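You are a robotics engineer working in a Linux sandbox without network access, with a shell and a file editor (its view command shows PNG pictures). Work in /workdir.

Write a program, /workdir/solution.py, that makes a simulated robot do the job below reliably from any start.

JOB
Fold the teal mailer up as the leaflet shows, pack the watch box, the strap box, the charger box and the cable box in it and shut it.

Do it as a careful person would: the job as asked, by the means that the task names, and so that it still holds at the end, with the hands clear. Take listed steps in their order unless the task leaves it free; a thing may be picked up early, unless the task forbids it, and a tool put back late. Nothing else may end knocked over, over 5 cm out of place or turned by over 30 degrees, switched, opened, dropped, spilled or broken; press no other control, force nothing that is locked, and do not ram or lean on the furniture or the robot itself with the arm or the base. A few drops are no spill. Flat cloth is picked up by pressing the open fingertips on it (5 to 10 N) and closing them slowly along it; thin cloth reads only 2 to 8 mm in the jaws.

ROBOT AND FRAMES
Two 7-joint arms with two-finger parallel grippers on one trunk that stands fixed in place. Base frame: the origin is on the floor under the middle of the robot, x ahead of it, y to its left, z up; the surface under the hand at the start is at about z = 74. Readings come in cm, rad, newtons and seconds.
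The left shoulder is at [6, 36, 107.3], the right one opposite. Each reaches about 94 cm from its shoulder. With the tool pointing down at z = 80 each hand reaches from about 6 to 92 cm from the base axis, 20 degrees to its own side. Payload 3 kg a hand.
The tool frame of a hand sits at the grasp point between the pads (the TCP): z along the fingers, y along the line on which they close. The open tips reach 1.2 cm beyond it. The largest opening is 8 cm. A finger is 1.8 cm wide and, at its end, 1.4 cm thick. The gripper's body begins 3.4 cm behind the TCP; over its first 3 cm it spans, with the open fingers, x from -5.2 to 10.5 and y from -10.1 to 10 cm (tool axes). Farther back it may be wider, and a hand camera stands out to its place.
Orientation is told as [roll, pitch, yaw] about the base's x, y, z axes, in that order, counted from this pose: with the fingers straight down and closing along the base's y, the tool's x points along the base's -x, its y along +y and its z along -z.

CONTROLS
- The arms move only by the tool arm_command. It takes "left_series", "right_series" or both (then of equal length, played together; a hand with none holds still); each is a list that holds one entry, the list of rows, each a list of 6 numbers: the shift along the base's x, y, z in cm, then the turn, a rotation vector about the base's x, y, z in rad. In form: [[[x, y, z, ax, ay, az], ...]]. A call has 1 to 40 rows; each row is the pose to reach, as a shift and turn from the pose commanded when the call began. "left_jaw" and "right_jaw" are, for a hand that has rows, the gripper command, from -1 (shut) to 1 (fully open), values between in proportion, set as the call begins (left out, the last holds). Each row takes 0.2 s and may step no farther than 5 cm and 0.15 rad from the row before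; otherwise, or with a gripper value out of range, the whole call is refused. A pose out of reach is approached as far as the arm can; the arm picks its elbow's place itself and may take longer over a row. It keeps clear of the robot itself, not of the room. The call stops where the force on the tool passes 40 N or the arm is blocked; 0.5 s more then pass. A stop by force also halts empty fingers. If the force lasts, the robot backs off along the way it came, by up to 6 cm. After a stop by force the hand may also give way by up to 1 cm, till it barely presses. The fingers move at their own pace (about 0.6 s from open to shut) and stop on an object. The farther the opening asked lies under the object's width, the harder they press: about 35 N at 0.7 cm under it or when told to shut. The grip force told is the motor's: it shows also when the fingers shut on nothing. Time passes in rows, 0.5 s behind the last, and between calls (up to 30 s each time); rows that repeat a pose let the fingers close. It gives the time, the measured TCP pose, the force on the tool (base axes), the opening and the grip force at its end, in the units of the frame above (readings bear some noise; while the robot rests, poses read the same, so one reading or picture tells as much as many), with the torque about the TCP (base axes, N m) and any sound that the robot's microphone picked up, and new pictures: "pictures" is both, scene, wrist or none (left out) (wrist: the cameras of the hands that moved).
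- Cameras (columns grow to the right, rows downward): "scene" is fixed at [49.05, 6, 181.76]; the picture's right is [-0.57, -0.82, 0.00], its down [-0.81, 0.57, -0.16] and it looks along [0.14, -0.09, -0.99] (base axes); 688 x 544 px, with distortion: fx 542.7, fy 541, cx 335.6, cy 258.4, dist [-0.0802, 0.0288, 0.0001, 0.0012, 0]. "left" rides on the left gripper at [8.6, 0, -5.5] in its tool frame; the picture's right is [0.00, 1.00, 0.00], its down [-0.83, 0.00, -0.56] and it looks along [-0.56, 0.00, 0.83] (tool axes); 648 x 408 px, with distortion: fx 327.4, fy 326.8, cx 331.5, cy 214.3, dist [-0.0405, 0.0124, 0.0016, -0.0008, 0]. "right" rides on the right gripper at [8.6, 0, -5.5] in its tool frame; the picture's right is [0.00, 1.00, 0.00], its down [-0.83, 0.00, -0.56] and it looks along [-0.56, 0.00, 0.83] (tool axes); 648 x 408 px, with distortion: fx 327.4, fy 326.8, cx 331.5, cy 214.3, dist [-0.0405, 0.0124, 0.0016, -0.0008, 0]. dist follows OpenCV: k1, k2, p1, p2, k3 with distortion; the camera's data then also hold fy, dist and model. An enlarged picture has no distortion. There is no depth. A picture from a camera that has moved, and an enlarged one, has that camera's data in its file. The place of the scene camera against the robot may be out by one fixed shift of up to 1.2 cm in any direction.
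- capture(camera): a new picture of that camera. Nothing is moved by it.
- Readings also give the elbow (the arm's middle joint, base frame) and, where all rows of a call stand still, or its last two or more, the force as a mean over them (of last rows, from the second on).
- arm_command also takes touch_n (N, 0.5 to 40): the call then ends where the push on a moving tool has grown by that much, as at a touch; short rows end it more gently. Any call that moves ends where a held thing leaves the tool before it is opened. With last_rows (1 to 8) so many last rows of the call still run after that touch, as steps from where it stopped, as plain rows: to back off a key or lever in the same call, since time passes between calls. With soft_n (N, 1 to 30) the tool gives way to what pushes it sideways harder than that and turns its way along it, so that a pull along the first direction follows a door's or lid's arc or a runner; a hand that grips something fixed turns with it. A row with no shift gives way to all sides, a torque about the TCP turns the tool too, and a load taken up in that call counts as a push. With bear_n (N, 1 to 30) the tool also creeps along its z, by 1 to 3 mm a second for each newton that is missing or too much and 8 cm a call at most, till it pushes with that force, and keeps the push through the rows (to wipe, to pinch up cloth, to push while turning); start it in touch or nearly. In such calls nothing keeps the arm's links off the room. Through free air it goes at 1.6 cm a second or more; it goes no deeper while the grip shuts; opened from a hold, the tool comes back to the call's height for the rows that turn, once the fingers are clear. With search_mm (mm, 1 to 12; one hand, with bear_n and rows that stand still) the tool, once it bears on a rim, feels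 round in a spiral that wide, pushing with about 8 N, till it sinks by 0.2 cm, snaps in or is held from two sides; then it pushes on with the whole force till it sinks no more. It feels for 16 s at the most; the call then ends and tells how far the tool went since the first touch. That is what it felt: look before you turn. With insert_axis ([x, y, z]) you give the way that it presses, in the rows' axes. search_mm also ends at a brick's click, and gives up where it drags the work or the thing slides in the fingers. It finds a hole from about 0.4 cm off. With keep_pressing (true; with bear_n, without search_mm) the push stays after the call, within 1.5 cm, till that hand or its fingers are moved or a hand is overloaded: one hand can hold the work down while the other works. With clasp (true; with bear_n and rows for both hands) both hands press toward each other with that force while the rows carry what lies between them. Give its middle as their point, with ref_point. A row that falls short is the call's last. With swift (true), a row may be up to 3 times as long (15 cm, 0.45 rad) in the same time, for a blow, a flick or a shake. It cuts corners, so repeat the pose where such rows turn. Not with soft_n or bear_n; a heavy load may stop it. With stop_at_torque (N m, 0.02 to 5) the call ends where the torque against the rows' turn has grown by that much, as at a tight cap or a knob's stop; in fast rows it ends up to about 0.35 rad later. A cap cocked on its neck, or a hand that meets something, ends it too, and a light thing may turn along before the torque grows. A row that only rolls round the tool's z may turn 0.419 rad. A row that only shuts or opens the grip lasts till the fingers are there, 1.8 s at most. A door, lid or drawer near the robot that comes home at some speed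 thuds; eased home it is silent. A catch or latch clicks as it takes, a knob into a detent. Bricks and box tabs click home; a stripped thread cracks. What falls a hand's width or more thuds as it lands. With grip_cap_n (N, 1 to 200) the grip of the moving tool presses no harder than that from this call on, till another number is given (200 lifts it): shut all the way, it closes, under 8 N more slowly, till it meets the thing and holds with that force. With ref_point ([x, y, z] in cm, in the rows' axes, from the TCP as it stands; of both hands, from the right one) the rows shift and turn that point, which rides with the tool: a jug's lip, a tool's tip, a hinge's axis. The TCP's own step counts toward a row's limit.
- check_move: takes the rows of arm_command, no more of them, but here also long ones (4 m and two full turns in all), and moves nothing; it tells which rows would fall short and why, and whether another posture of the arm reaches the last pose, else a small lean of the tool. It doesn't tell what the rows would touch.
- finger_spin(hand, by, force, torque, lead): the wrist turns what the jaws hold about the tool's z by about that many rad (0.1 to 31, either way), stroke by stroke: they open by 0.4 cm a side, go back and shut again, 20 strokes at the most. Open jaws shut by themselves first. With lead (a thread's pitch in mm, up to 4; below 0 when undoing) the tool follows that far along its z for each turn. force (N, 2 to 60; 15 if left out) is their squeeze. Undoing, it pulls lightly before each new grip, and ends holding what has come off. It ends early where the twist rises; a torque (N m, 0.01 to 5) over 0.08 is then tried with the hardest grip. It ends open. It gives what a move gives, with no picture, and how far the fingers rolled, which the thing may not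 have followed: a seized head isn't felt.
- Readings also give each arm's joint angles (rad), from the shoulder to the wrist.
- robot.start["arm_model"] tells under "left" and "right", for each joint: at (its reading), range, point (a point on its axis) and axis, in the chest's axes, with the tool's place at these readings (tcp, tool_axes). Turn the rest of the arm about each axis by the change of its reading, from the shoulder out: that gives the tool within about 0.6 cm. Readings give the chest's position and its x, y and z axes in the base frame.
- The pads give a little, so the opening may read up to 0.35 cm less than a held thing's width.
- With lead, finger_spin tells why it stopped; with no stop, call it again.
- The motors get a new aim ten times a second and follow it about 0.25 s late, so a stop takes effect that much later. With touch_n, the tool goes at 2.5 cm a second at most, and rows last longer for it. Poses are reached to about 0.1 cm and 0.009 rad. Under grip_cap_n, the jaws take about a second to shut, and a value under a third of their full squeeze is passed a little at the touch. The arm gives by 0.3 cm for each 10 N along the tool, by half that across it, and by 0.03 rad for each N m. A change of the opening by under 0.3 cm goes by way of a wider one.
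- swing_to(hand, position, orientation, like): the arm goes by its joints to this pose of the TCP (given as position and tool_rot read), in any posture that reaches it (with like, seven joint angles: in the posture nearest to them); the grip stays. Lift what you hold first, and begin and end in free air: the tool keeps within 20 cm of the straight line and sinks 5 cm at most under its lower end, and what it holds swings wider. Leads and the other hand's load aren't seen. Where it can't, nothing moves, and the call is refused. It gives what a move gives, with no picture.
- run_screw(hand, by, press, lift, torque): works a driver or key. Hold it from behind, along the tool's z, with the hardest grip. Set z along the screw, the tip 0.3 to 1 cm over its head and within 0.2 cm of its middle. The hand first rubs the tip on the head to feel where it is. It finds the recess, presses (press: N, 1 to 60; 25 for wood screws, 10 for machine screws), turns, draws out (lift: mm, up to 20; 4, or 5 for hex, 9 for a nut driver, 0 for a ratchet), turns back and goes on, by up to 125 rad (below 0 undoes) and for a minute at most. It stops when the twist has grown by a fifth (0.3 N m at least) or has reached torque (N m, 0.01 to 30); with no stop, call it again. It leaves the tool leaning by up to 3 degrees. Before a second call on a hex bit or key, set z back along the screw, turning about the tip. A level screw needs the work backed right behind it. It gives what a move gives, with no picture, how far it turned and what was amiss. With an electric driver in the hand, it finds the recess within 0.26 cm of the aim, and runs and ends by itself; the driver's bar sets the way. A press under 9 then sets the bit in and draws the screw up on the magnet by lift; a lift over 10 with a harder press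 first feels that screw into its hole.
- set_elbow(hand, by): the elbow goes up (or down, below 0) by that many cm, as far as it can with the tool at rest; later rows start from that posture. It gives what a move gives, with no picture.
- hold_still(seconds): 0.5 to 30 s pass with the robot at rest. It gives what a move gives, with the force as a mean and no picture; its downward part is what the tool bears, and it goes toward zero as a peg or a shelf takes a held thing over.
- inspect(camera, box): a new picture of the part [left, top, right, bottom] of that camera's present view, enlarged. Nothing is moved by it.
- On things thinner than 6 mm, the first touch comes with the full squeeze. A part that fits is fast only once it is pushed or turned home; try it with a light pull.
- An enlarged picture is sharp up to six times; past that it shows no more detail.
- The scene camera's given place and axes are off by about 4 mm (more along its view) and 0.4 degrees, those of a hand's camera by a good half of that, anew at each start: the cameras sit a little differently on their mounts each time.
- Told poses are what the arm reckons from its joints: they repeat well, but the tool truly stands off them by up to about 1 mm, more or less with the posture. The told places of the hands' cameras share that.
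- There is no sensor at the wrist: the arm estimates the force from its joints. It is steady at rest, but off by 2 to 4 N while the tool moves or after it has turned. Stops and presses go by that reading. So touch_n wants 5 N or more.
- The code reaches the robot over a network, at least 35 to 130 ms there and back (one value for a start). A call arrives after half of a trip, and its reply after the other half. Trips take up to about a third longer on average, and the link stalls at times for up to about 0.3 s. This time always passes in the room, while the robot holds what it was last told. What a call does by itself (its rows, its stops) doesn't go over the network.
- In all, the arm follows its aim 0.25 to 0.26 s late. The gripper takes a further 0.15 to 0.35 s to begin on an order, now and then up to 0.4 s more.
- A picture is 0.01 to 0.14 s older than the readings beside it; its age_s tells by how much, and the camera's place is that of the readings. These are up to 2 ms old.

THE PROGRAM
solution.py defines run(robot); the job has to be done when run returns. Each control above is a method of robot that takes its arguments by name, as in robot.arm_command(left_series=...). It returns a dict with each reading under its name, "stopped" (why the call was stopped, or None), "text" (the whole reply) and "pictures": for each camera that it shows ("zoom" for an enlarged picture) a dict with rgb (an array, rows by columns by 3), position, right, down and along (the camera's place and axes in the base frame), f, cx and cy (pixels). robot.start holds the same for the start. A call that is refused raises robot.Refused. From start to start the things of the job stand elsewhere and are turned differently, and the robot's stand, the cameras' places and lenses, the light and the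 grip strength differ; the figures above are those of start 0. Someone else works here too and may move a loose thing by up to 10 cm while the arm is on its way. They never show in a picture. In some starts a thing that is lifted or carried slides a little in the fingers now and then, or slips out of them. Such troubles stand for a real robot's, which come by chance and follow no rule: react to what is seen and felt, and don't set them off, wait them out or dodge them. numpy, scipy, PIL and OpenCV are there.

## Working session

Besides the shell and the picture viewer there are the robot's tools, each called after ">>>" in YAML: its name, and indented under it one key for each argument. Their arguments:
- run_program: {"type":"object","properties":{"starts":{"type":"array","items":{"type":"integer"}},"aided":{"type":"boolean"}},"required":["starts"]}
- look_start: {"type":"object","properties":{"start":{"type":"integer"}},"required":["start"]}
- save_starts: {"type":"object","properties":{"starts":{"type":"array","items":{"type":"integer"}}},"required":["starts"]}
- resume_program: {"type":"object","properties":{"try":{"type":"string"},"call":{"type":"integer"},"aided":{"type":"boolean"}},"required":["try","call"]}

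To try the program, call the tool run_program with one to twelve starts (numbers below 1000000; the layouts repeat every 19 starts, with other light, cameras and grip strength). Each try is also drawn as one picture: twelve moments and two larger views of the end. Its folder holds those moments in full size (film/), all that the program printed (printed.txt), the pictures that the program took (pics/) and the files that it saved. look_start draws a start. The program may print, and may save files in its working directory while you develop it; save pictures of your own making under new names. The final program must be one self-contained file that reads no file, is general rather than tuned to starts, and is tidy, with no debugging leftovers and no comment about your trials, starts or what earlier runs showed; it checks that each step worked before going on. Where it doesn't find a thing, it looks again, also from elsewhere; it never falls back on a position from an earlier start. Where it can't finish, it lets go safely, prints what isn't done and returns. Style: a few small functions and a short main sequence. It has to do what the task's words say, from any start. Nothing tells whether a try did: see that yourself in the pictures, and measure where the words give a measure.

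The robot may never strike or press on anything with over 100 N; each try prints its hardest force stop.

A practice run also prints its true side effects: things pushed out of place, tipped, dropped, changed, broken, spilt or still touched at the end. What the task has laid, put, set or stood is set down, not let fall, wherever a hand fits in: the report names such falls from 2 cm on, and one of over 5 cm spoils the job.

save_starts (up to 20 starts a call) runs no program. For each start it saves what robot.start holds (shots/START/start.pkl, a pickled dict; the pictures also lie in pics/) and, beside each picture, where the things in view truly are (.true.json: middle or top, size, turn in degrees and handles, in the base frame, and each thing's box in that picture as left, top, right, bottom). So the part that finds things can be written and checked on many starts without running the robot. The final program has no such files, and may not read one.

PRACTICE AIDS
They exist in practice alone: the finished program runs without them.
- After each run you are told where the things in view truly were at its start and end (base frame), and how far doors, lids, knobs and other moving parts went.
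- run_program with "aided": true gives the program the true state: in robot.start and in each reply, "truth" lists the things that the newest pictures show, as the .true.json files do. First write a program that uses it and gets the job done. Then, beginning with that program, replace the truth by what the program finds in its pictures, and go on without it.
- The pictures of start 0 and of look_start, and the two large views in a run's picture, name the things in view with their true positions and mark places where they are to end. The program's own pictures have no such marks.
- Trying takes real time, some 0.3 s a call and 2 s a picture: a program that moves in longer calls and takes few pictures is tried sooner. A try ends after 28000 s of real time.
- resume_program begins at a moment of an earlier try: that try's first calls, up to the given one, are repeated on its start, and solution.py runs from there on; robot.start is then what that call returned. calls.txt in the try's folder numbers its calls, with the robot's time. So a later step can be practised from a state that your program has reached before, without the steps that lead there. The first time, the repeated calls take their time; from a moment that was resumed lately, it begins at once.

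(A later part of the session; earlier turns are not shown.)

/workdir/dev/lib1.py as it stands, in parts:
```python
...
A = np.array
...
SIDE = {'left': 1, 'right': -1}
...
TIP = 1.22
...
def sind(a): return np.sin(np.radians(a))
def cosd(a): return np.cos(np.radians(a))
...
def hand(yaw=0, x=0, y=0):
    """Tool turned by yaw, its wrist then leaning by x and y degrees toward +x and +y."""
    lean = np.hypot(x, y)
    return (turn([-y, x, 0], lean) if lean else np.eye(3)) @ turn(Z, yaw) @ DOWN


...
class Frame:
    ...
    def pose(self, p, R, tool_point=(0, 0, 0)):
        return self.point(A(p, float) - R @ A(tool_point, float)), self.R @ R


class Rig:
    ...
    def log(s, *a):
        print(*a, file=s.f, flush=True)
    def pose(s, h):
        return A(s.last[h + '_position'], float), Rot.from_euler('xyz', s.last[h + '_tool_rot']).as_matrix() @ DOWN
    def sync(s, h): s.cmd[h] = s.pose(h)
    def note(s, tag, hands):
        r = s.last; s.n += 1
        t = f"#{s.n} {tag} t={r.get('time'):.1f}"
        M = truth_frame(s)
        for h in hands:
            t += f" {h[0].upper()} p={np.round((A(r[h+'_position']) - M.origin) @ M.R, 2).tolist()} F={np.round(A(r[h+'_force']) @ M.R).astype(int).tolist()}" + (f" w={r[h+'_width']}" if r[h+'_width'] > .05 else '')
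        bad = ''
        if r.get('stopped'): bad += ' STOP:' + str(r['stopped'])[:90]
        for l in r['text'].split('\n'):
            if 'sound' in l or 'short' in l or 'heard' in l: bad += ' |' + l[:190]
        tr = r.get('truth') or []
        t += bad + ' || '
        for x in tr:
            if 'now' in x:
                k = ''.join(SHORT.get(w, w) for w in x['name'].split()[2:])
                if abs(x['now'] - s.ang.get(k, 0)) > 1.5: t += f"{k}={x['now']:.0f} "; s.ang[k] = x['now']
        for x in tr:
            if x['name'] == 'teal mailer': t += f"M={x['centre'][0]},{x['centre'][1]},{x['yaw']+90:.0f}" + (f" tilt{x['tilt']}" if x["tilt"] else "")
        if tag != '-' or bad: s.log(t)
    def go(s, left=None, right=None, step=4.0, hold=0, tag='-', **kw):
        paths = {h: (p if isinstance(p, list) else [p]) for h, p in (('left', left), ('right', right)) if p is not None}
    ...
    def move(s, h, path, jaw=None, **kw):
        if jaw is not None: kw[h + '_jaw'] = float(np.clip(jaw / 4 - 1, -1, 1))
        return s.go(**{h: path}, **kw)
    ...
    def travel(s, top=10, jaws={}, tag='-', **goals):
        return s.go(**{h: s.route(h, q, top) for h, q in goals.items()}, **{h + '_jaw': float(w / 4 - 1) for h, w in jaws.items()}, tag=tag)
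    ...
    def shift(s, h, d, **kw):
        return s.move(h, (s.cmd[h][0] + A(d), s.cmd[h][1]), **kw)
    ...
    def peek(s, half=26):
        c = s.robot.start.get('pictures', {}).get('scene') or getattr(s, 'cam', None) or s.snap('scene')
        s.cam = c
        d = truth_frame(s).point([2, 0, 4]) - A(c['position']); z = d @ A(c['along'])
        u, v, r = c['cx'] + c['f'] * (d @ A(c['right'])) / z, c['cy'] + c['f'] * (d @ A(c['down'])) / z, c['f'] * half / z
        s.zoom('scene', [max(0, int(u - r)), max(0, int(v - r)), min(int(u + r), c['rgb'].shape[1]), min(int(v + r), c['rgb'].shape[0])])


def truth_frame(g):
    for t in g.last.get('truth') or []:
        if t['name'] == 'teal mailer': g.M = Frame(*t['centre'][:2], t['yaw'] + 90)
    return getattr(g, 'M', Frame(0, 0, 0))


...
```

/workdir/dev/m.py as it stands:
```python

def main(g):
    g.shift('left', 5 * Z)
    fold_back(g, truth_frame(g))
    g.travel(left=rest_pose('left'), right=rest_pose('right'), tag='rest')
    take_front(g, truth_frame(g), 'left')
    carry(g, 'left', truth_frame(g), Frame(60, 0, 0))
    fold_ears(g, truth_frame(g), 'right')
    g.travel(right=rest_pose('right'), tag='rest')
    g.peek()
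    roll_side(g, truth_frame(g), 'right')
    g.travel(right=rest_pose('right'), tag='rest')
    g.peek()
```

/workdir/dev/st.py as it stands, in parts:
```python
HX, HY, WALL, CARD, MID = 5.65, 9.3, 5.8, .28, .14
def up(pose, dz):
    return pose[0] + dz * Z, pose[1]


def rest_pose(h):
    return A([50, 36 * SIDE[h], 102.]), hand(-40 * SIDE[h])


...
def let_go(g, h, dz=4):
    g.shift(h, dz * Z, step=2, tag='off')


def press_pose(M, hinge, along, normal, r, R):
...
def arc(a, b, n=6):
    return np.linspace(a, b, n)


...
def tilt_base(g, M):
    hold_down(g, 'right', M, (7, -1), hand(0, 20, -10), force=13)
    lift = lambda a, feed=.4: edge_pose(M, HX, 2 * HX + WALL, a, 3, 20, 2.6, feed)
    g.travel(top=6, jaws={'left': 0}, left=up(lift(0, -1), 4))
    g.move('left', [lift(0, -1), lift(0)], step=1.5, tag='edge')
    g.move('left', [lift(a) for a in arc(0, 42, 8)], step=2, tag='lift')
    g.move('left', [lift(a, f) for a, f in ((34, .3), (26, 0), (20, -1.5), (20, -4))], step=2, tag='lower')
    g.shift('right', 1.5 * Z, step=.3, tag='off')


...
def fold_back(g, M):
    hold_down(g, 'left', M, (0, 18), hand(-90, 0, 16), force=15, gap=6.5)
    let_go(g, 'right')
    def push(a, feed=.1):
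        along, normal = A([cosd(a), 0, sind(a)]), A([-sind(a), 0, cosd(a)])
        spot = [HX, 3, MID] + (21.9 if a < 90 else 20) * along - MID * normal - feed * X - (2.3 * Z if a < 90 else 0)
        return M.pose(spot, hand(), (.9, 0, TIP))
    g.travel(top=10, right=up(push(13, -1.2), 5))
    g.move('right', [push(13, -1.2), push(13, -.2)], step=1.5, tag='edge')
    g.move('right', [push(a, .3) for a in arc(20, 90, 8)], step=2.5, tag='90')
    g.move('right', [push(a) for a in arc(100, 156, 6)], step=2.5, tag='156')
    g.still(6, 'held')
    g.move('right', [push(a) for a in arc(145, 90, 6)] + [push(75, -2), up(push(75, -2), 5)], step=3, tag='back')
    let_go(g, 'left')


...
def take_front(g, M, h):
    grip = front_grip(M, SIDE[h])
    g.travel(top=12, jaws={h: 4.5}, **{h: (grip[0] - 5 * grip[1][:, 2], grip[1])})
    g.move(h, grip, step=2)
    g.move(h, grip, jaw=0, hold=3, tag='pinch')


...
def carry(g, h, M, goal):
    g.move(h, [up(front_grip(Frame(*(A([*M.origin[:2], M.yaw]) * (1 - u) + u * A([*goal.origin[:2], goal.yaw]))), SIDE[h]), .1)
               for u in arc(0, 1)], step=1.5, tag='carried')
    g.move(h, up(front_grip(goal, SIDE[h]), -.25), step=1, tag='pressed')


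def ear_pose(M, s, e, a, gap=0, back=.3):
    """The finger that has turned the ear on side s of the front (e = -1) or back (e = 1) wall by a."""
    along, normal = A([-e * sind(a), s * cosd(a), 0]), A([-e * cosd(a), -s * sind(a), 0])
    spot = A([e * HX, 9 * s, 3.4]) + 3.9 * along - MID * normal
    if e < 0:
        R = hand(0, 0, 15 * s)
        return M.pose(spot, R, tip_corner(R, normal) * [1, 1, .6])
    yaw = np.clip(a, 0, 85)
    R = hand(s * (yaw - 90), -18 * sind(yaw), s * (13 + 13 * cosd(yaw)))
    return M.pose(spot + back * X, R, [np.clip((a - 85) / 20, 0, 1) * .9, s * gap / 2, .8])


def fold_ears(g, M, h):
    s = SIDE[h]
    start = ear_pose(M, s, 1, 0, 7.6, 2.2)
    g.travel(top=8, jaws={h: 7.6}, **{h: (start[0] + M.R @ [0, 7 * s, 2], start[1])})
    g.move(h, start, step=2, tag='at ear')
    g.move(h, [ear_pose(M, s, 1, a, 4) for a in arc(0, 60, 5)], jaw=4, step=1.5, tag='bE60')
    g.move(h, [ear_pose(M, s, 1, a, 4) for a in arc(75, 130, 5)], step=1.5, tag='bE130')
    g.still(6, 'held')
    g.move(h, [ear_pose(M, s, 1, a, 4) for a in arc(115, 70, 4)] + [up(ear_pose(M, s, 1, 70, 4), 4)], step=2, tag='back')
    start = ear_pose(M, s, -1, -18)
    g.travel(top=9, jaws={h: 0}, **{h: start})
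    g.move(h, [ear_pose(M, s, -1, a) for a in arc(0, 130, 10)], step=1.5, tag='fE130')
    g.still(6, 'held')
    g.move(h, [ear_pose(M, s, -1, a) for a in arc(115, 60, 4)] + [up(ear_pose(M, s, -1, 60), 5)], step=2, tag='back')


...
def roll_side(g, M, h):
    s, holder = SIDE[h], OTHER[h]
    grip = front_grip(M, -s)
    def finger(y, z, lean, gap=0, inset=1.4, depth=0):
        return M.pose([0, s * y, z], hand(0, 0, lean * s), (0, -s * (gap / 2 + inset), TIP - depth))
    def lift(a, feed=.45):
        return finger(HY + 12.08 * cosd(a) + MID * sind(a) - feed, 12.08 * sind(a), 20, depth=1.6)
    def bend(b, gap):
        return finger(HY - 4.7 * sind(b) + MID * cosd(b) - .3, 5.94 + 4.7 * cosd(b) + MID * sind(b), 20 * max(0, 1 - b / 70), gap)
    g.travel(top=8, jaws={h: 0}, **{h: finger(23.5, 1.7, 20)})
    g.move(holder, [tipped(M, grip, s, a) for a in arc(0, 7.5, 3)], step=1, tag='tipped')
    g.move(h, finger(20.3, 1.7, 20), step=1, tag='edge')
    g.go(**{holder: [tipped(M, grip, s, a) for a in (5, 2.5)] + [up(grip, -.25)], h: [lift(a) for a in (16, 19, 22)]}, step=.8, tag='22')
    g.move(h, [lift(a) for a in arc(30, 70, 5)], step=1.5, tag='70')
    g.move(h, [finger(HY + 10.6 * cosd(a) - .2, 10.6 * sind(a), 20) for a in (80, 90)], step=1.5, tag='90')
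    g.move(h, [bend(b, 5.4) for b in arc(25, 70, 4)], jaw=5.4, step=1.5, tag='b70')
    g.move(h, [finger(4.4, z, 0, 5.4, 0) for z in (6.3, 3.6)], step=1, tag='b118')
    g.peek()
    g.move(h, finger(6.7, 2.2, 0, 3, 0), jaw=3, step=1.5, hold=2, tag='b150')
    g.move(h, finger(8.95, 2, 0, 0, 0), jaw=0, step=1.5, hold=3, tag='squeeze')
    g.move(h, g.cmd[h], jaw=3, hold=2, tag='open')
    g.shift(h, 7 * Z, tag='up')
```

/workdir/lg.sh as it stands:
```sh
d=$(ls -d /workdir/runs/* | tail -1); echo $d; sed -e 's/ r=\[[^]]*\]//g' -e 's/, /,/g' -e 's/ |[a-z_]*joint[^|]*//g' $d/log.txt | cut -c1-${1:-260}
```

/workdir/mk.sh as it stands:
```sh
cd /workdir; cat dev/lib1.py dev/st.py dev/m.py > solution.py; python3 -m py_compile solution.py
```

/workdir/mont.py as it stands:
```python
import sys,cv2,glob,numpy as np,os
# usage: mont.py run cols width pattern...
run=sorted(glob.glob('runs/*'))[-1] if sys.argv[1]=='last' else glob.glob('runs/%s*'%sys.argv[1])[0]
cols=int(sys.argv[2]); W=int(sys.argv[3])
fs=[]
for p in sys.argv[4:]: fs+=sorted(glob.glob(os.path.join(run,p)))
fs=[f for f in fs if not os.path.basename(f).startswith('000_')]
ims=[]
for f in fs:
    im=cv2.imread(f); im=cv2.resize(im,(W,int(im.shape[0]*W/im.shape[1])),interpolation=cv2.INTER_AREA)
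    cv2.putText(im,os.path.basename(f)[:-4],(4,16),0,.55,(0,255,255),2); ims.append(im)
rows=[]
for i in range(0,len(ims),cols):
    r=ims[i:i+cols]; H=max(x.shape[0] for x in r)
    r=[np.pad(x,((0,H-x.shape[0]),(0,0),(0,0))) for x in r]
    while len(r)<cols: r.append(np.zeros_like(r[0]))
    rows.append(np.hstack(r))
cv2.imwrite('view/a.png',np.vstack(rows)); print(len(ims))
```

View /workdir/view/a.png

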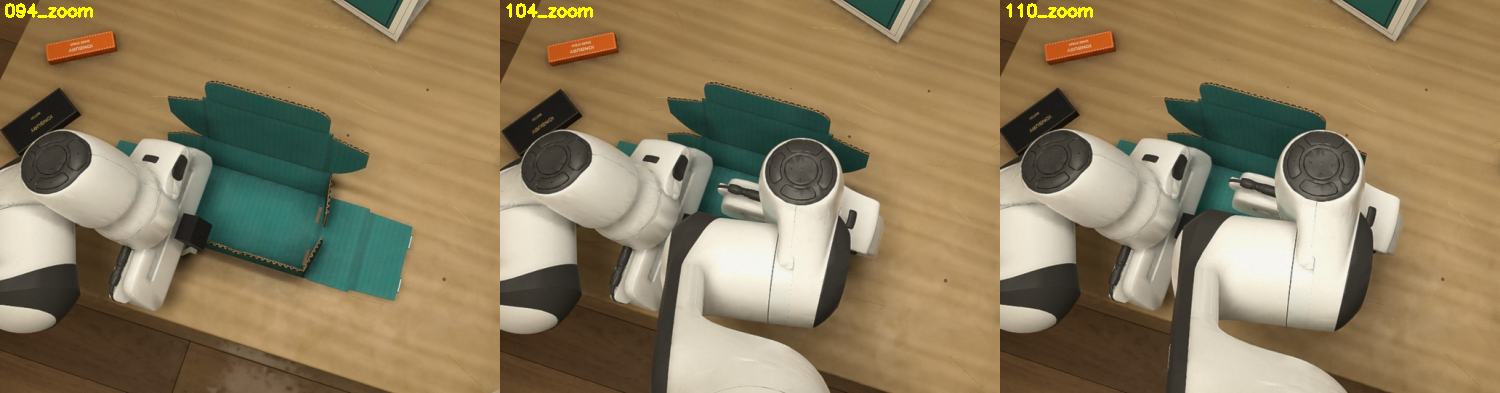

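```bash
cd /workdir
python3 - <<'E'
s=open('dev/st.py').read()
s=s.replace("""    g.shift(h, dz * Z, step=2, tag='off')
""","""    g.shift(h, dz * Z, step=2, tag='off')
    g.sync(h)
""")
s=s.replace("""    g.shift('right', 1.5 * Z, step=.3, tag='off')
""","""    g.shift('right', 1.8 * Z, step=.3, tag='off')
    g.sync('right')
""")
s=s.replace("(21.9 if a < 90 else 20) * along","(21.9 if a < 90 else np.interp(a, [100, 125], [20, 14])) * along")
s=s.replace("arc(100, 156, 6)], step=2.5, tag='156')","arc(100, 150, 7)], step=2.5, tag='150')")
a=s.index("    g.move(h, [bend(b, 5.4)")
s=s[:a]+'''    lock_side(g, M, h)


def lock_side(g, M, h):
    s = SIDE[h]
    def finger(y, z, lean, gap=0, inset=1.4, depth=0):
        return M.pose([0, s * y, z], hand(0, 0, lean * s), (0, -s * (gap / 2 + inset), TIP - depth))
    def bend(b, gap):
        return finger(HY - 4.7 * sind(b) + MID * cosd(b) - .3, 5.94 + 4.7 * cosd(b) + MID * sind(b), 20 * max(0, 1 - b / 70), gap)
    g.move(h, [bend(b, 4.6) for b in arc(25, 70, 4)], jaw=4.6, step=1.5, tag='b70')
    g.move(h, [finger(5.2, z, 0, 4.6, 0) for z in (6.5, 3.6)], step=1, tag='b130')
    g.move(h, finger(6.8, 2.4, 0, 3, 0), jaw=3, step=1.5, hold=2, tag='b155')
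    g.move(h, finger(8.1, 1.7, 0, 1.5, 0), jaw=1.5, step=1.5, hold=2, tag='b175')
    g.move(h, g.cmd[h], jaw=0, hold=3, tag='squeeze')
    g.move(h, g.cmd[h], jaw=3.5, hold=2, tag='open')
    g.shift(h, 7 * Z, tag='up')
'''
open('dev/st.py','w').write(s)
s=open('dev/lib1.py').read()
s=s.replace("if 'sound' in l or 'short' in l or 'heard' in l:","if 'sound' in l or 'short' in l or 'heard' in l or 'click' in l:")
open('dev/lib1.py','w').write(s)
open('dev/m.py','w').write('''
def main(g):
    lock_side(g, truth_frame(g), 'right')
    g.travel(right=rest_pose('right'), tag='rest')
    g.peek(16)
''')
E
sh mk.sh
```

```text
(no output)
```

>>> resume_program:
  try: "034_start13"
  call: 74
  aided: true

```text
start 13: the program ran to its end; ended at 194 s after 9 calls; force stops 0; side effects: post box front is still touched; post box right inner is still touched; picture: runs/035_start13/film.png
truly, at the start (base frame, cm): teal mailer middle [60.5, -2.0, 74.1], turned -90.0 degrees; watch box middle [64.2, 32.9, 74.9], turned 147.0 degrees; teal mailer inside top [60.9, -2.0, 74.3], turned -90.0 degrees; strap box middle [76.7, 32.1, 74.8], turned 120.0 degrees; charger box middle [56.8, -39.5, 74.9], turned 136.0 degrees; cable box middle [77.9, -34.1, 74.8], turned -60.0 degrees; teal mailer left front ear middle [52.1, 9.5, 74.1], turned to -0.0 degrees (shut 90.0, open 0.0); teal mailer left inner wall middle [60.5, 16.7, 74.1], turned to 0.0 degrees (shut 90.0, open 0.0); teal mailer left wall top middle [60.5, 13.5, 74.1], turned to 0.0 degrees (shut 90.0, open 0.0); teal mailer left outer wall middle [60.5, 10.3, 74.1], turned to -0.0 degrees (shut 90.0, open 0.0); teal mailer right inner wall middle [60.5, -20.6, 74.1], turned to 0.0 degrees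 (shut 90.0, open 0.0); teal mailer right wall top middle [60.5, -17.5, 74.1], turned to 0.0 degrees (shut 90.0, open 0.0); teal mailer right front ear middle [52.1, -13.5, 74.1], turned to -0.0 degrees (shut 90.0, open 0.0); teal mailer right outer wall middle [60.5, -14.2, 74.1], turned to -0.0 degrees (shut 90.0, open 0.0); teal mailer front wall middle [52.0, -2.0, 74.1], turned to 0.0 degrees (shut 90.0, open 0.0); teal mailer left back ear middle [68.9, 9.5, 74.1], turned to 0.0 degrees (shut 90.0, open 0.0)
truly, at the end (base frame, cm): teal mailer middle [60.1, -0.2, 74.2], turned -90.0 degrees; watch box middle [64.2, 32.9, 74.9], turned 147.0 degrees; teal mailer inside top [60.5, -0.2, 74.3], turned -90.0 degrees; strap box middle [76.7, 32.1, 74.8], turned 120.0 degrees; charger box middle [56.8, -39.5, 74.9], turned 136.0 degrees; cable box middle [77.9, -34.1, 74.8], turned -60.0 degrees; teal mailer right inner wall middle [60.1, -9.0, 80.3], turned to 85.7 degrees (shut 90.0, open 0.0); teal mailer right wall top middle [60.1, -11.9, 79.8], turned to 24.8 degrees (shut 90.0, open 0.0); teal mailer left front ear middle [54.4, 11.3, 76.9], turned to -0.7 degrees (shut 90.0, open 0.0); teal mailer right outer wall middle [60.1, -10.7, 76.8], turned to 65.6 degrees (shut 90.0, open 0.0); teal mailer right front ear middle [56.9, -9.2, 76.9], turned to 87.7 degrees (shut 90.0, open 0.0); teal mailer front wall middle [54.4, -0.2, 77.0], turned to 89.8 degrees (shut 90.0, open 0.0); teal mailer right lid wing middle [68.2, -10.5, 85.2], turned to -0.4 degrees (shut 90.0, open 0.0); teal mailer left outer wall middle [60.1, 12.1, 74.2], turned to 0.5 degrees (shut 90.0, open 0.0); teal mailer back wall middle [66.6, -0.2, 76.9], turned to 72.2 degrees (shut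 90.0, open 0.0); teal mailer lid middle [68.1, -0.2, 85.1], turned to 11.0 degrees (shut 90.0, open 0.0)
truly, parts that move: teal mailer left front ear turns from 90 (shut) to 0 (open) degrees: -0 at the start, -0.8 to -0 on the way, -0.7 at the end; teal mailer left inner wall turns from 90 (shut) to 0 (open) degrees: 0 at the start, 0 to 0.6 on the way, 0.3 at the end; teal mailer left wall top turns from 90 (shut) to 0 (open) degrees: 0 at the start, -0.3 to 3.1 on the way, 1.2 at the end; teal mailer left outer wall turns from 90 (shut) to 0 (open) degrees: -0 at the start, -0.9 to 2.4 on the way, 0.5 at the end; teal mailer right inner wall turns from 90 (shut) to 0 (open) degrees: 0 at the start, 0 to 113 on the way, 85.7 at the end; teal mailer right wall top turns from 90 (shut) to 0 (open) degrees: 0 at the start, -0.1 to 58.3 on the way, 24.8 at the end; teal mailer right front ear turns from 90 (shut) to 0 (open) degrees: -0 at the start, -0.8 to 132.6 on the way, 87.7 at the end; teal mailer right outer wall turns from 90 (shut) to 0 (open) degrees: -0 at the start, -0 to 90.5 on the way, 65.6 at the end
```

```bash
cd /workdir; sh lg.sh; python3 mont.py last 1 600 'pics/*zoom.png'
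```

```text
/workdir/runs/035_start13
#1 b70 t=183.2 R p=[0.04,-8.44,8.93] F=[1,-3,4] w=4.61 || Rtop=58 Rin=14 Rout=90 f=90 RfE=90 lid=11 b=70 M=60.2,0.1,0
#2 b130 t=184.8 R p=[-0.03,-7.32,4.94] F=[1,0,6] w=4.64 || Rin=90 Rtop=37 M=60.2,0.1,0
#3 b155 t=186.7 R p=[0.0,-7.89,4.55] F=[-6,1,23] w=3.31 || Rin=110 Rtop=29 M=60.2,0.1,0
#4 b175 t=188.1 R p=[0.03,-7.88,4.5] F=[-7,9,33] w=3.13 || Rin=112 M=60.2,0.0,0
#5 squeeze t=189.5 R p=[0.03,-7.94,4.48] F=[-8,7,34] w=2.99 || M=60.2,0.0,0
#6 open t=192.1 R p=[0.1,-7.75,4.62] F=[1,1,5] w=3.57 || Rin=106 Rtop=31 b=72 M=60.2,0.0,0
#7 up t=193.4 R p=[0.33,-8.32,7.88] F=[-1,0,12] w=3.48 STOP:stopped in row 4 (right hand): the held thing left the tool; the commanded pose is now the || Rin=87 Rtop=24 Rout=65 RfE=88 M=60.0,-0.2,0
HALT stop
1
```

```bash
cd /workdir
python3 - <<'E'
s=open('dev/st.py').read()
s=s.replace("np.interp(a, [100, 125], [20, 14])","np.interp(a, [100, 125, 145], [20, 14, 10])")
s=s.replace("arc(100, 150, 7)], step=2.5, tag='150')","arc(100, 153, 8)], step=2.5, tag='153')")
s=s.replace("spot = A([e * HX, 9 * s, 3.4]) + 3.9 * along - MID * normal","spot = A([e * HX, 9 * s, 3.1]) + (3.9 if e < 0 else np.interp(a, [40, 90, 122], [3.9, 3.5, 4.3])) * along - MID * normal")
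s=s.replace("arc(75, 130, 5)], step=1.5, tag='bE130')","arc(75, 122, 5)], step=1.5, tag='bE122')")
s=s.replace("arc(115, 70, 4)] + [up(ear_pose(M, s, 1, 70, 4), 4)]","arc(110, 65, 4)] + [up(ear_pose(M, s, 1, 65, 4), 4)]")
s=s.replace("gap=0, back=.3","gap=0, back=0")
open('dev/st.py','w').write(s)
s=open('dev/lib1.py').read()
s=s.replace("""        if tag != '-' or bad: s.log(t)""","""        if tag != '-' or bad: s.log(t)
        else: s.ang = old""").replace("        tr = r.get('truth') or []\n","        tr = r.get('truth') or []; old = dict(s.ang)\n")
open('dev/lib1.py','w').write(s)
open('dev/m.py','w').write('''
def main(g):
    g.shift('left', 5 * Z)
    fold_back(g, truth_frame(g))
    g.travel(left=rest_pose('left'), right=rest_pose('right'), tag='rest')
    take_front(g, truth_frame(g), 'left')
    carry(g, 'left', truth_frame(g), Frame(60, 0, 0))
    fold_ears(g, truth_frame(g), 'right')
    roll_side(g, truth_frame(g), 'right')
    g.travel(right=rest_pose('right'), tag='rest')
    g.peek(16)
''')
E
sh mk.sh
```

```text
(no output)
```

>>> resume_program:
  try: "032_start13"
  call: 37
  aided: true

```text
start 13: the program ran to its end; ended at 192 s after 44 calls; force stops 0; side effects: post box front is still touched; picture: runs/036_start13/film.png
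truly, at the start (base frame, cm): teal mailer middle [60.5, -2.0, 74.1], turned -90.0 degrees; watch box middle [64.2, 32.9, 74.9], turned 147.0 degrees; teal mailer inside top [60.9, -2.0, 74.3], turned -90.0 degrees; strap box middle [76.7, 32.1, 74.8], turned 120.0 degrees; charger box middle [56.8, -39.5, 74.9], turned 136.0 degrees; cable box middle [77.9, -34.1, 74.8], turned -60.0 degrees; teal mailer left front ear middle [52.1, 9.5, 74.1], turned to -0.0 degrees (shut 90.0, open 0.0); teal mailer left inner wall middle [60.5, 16.7, 74.1], turned to 0.0 degrees (shut 90.0, open 0.0); teal mailer left wall top middle [60.5, 13.5, 74.1], turned to 0.0 degrees (shut 90.0, open 0.0); teal mailer left outer wall middle [60.5, 10.3, 74.1], turned to -0.0 degrees (shut 90.0, open 0.0); teal mailer right inner wall middle [60.5, -20.6, 74.1], turned to 0.0 degrees (shut 90.0, open 0.0); teal mailer right wall top middle [60.5, -17.5, 74.1], turned to 0.0 degrees (shut 90.0, open 0.0); teal mailer right front ear middle [52.1, -13.5, 74.1], turned to -0.0 degrees (shut 90.0, open 0.0); teal mailer right outer wall middle [60.5, -14.2, 74.1], turned to -0.0 degrees (shut 90.0, open 0.0); teal mailer front wall middle [52.0, -2.0, 74.1], turned to 0.0 degrees (shut 90.0, open 0.0); teal mailer left back ear middle [68.9, 9.5, 74.1], turned to 0.0 degrees (shut 90.0, open 0.0)
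truly, at the end (base frame, cm): teal mailer middle [60.2, 0.2, 74.2], turned -90.0 degrees; watch box middle [64.2, 32.9, 74.9], turned 147.0 degrees; teal mailer inside top [60.6, 0.2, 74.3], turned -90.0 degrees; strap box middle [76.7, 32.1, 74.8], turned 120.0 degrees; charger box middle [56.8, -39.5, 74.9], turned 136.0 degrees; cable box middle [77.9, -34.1, 74.8], turned -60.0 degrees; teal mailer left front ear middle [54.4, 11.7, 76.9], turned to -0.7 degrees (shut 90.0, open 0.0); teal mailer front wall middle [54.5, 0.2, 77.0], turned to 89.3 degrees (shut 90.0, open 0.0); teal mailer left outer wall middle [60.1, 12.5, 74.2], turned to 0.6 degrees (shut 90.0, open 0.0); teal mailer left wall top middle [60.1, 15.7, 74.2], turned to 1.2 degrees (shut 90.0, open 0.0); teal mailer left back ear middle [66.4, 11.7, 76.8], turned to -0.8 degrees (shut 90.0, open 0.0); teal mailer back wall middle [66.5, 0.2, 77.0], turned to 76.6 degrees (shut 90.0, open 0.0); teal mailer left inner wall middle [60.1, 18.9, 74.3], turned to 0.3 degrees (shut 90.0, open 0.0); teal mailer left lid wing middle [67.6, 10.6, 85.4], turned to 0.0 degrees (shut 90.0, open 0.0); teal mailer right front ear middle [57.0, -9.0, 77.0], turned to 85.9 degrees (shut 90.0, open 0.0); teal mailer lid middle [67.6, 0.3, 85.3], turned to 8.8 degrees (shut 90.0, open 0.0)
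truly, parts that move: teal mailer left front ear turns from 90 (shut) to 0 (open) degrees: -0 at the start, -0.8 to -0 on the way, -0.7 at the end; teal mailer left inner wall turns from 90 (shut) to 0 (open) degrees: 0 at the start, 0 to 0.4 on the way, 0.3 at the end; teal mailer left wall top turns from 90 (shut) to 0 (open) degrees: 0 at the start, -0.3 to 2.7 on the way, 1.2 at the end; teal mailer left outer wall turns from 90 (shut) to 0 (open) degrees: -0 at the start, -0.5 to 2.4 on the way, 0.6 at the end; teal mailer right inner wall turns from 90 (shut) to 0 (open) degrees: 0 at the start, 0 to 117.7 on the way, 66.1 at the end; teal mailer right wall top turns from 90 (shut) to 0 (open) degrees: 0 at the start, -0.1 to 57.8 on the way, 29 at the end; teal mailer right front ear turns from 90 (shut) to 0 (open) degrees: -0 at the start, -0.8 to 130.6 on the way, 85.9 at the end; teal mailer right outer wall turns from 90 (shut) to 0 (open) degrees: -0 at the start, -0 to 90.4 on the way, 49.5 at the end
```

```bash
cd /workdir; sh lg.sh; python3 mont.py last 1 600 'pics/*zoom.png'
```

```text
/workdir/runs/036_start13
#4 hold t=93.9 L p=[0.02,17.43,1.7] F=[-4,2,16] w=6.47 || f=81 b=13 M=51.6,-6.0,-11
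#5 off t=95.3 R p=[-1.28,-0.8,5.29] F=[3,0,1] || M=51.6,-6.0,-11
#7 edge t=100.3 R p=[28.13,2.95,3.87] F=[2,-1,1] || M=51.6,-6.0,-11
#8 90 t=103.8 R p=[6.64,2.91,21.36] F=[2,1,3] || tuck=4 lid=11 b=82 M=51.4,-5.9,-11
#9 153 t=106.6 R p=[-2.1,2.89,6.45] F=[2,-1,13] || lid=26 LbE=-4 b=139 tuck=1 M=51.5,-5.9,-11
#10 held t=113.2 || lid=22 f=78 LbE=-12 b=142 M=51.5,-5.9,-11
#11 back t=116.6 R p=[14.49,2.86,25.17] F=[1,0,1] || LbE=-1 lid=11 b=83 M=51.5,-5.9,-11
#12 off t=118.0 L p=[0.11,17.39,5.27] F=[0,1,1] w=6.47 || M=51.5,-5.9,-11
#13 rest t=122.2 L p=[-9.45,40.81,27.92] F=[0,0,1] w=6.47 R p=[4.31,-29.89,28.0] F=[2,0,-1] || M=51.5,-5.9,-11
#16 pinch t=129.7 L p=[-5.63,5.97,4.49] F=[-1,0,4] w=0.26 || f=90 b=79 M=51.5,-5.7,-11
#17 carried t=131.7 L p=[-5.66,5.96,4.61] F=[-1,0,2] w=0.26 || M=60.0,0.2,0
#18 pressed t=132.5 L p=[-5.7,5.98,4.48] F=[0,0,6] w=0.26 || M=60.1,0.2,0
#20 at ear t=138.5 R p=[4.22,-13.15,3.79] F=[0,-1,0] w=7.63 || M=60.1,0.1,0
#21 bE60 t=141.1 R p=[1.31,-9.61,4.14] F=[1,-1,1] w=4.03 || b=86 lid=9 M=60.1,0.1,0
#22 bE122 t=143.2 R p=[2.19,-5.13,4.5] F=[-2,-1,3] w=4.03 || b=74 M=60.1,0.2,1
#23 held t=149.8 || M=60.1,0.2,1
#24 back t=152.0 R p=[1.25,-9.17,8.12] F=[0,-1,0] w=4.03 || M=60.1,0.1,0
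#26 fE130 t=157.2 R p=[-1.71,-8.17,3.46] F=[2,-2,2] || RfE=131 M=60.1,0.2,1
#27 held t=163.8 || M=60.1,0.1,0
#28 back t=165.9 R p=[-3.2,-12.57,8.42] F=[2,-1,1] || RfE=75 M=60.1,0.1,0
#30 tipped t=169.3 L p=[-5.78,6.36,5.04] F=[-2,-2,8] w=0.29 || Lout=2 Ltop=3 M=60.2,0.4,0 tilt5
#31 edge t=170.7 R p=[0.0,-22.5,2.38] F=[0,-3,3] || M=60.2,0.5,0 tilt5
#32 22 t=171.9 L p=[-5.69,6.02,4.46] F=[0,4,9] w=0.26 R p=[-0.01,-21.69,3.73] F=[1,-2,1] || Rin=9 Rtop=10 Lout=1 Rout=12 M=60.2,0.4,0
#33 70 t=174.2 R p=[-0.37,-14.52,10.55] F=[2,-2,2] || Rin=11 Rtop=30 Rout=52 RfE=86 M=60.3,0.3,1
#34 90 t=175.6 R p=[-0.34,-11.12,11.31] F=[-1,-3,3] || Rin=9 Rtop=26 Rout=74 RfE=88 M=60.3,0.3,1
#35 b70 t=177.2 R p=[-0.15,-8.54,8.98] F=[2,-2,3] w=4.64 || Rtop=58 Rin=13 Rout=90 RfE=90 M=60.3,0.3,0
#36 b130 t=178.8 R p=[-0.09,-7.6,4.94] F=[1,0,6] w=4.64 || Rin=84 Rtop=46 M=60.3,0.3,0
#37 b155 t=181.0 R p=[0.02,-7.92,4.33] F=[-1,6,15] w=3.13 || Rin=107 Rtop=37 M=60.2,0.1,0
#38 b175 t=182.4 R p=[0.07,-8.26,4.13] F=[-5,7,25] w=2.32 || Rin=117 M=60.2,0.1,0
#39 squeeze t=184.4 R p=[0.09,-8.48,3.97] F=[-4,3,23] w=1.86 || Rtop=44 M=60.2,0.1,0
#40 open t=186.6 R p=[0.16,-8.34,4.12] F=[1,3,5] w=3.57 || Rin=108 Rtop=40 b=77 Ltop=1 M=60.2,0.1,0
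#41 up t=188.2 R p=[-0.04,-8.97,9.93] F=[1,-1,1] w=3.54 || Rin=66 Rtop=29 RfE=86 Rout=50 M=60.2,0.2,0
#42 rest t=192.0 R p=[-10.16,-36.25,27.98] F=[2,0,1] w=3.54 || M=60.2,0.2,0
1
```

```bash
cd /workdir; ls; wc -l dev/*.py
```

```text
__pycache__
dev
lg.sh
mk.sh
mont.py
pics
runs
shots
solution.py
start0
tools.py
view
   34 dev/e1.py
    9 dev/e2.py
   53 dev/geo.py
   17 dev/handpic.py
   34 dev/kin.py
   17 dev/lay.py
   93 dev/lib0.py
  167 dev/lib1.py
   11 dev/m.py
  198 dev/st.py
  633 total
```

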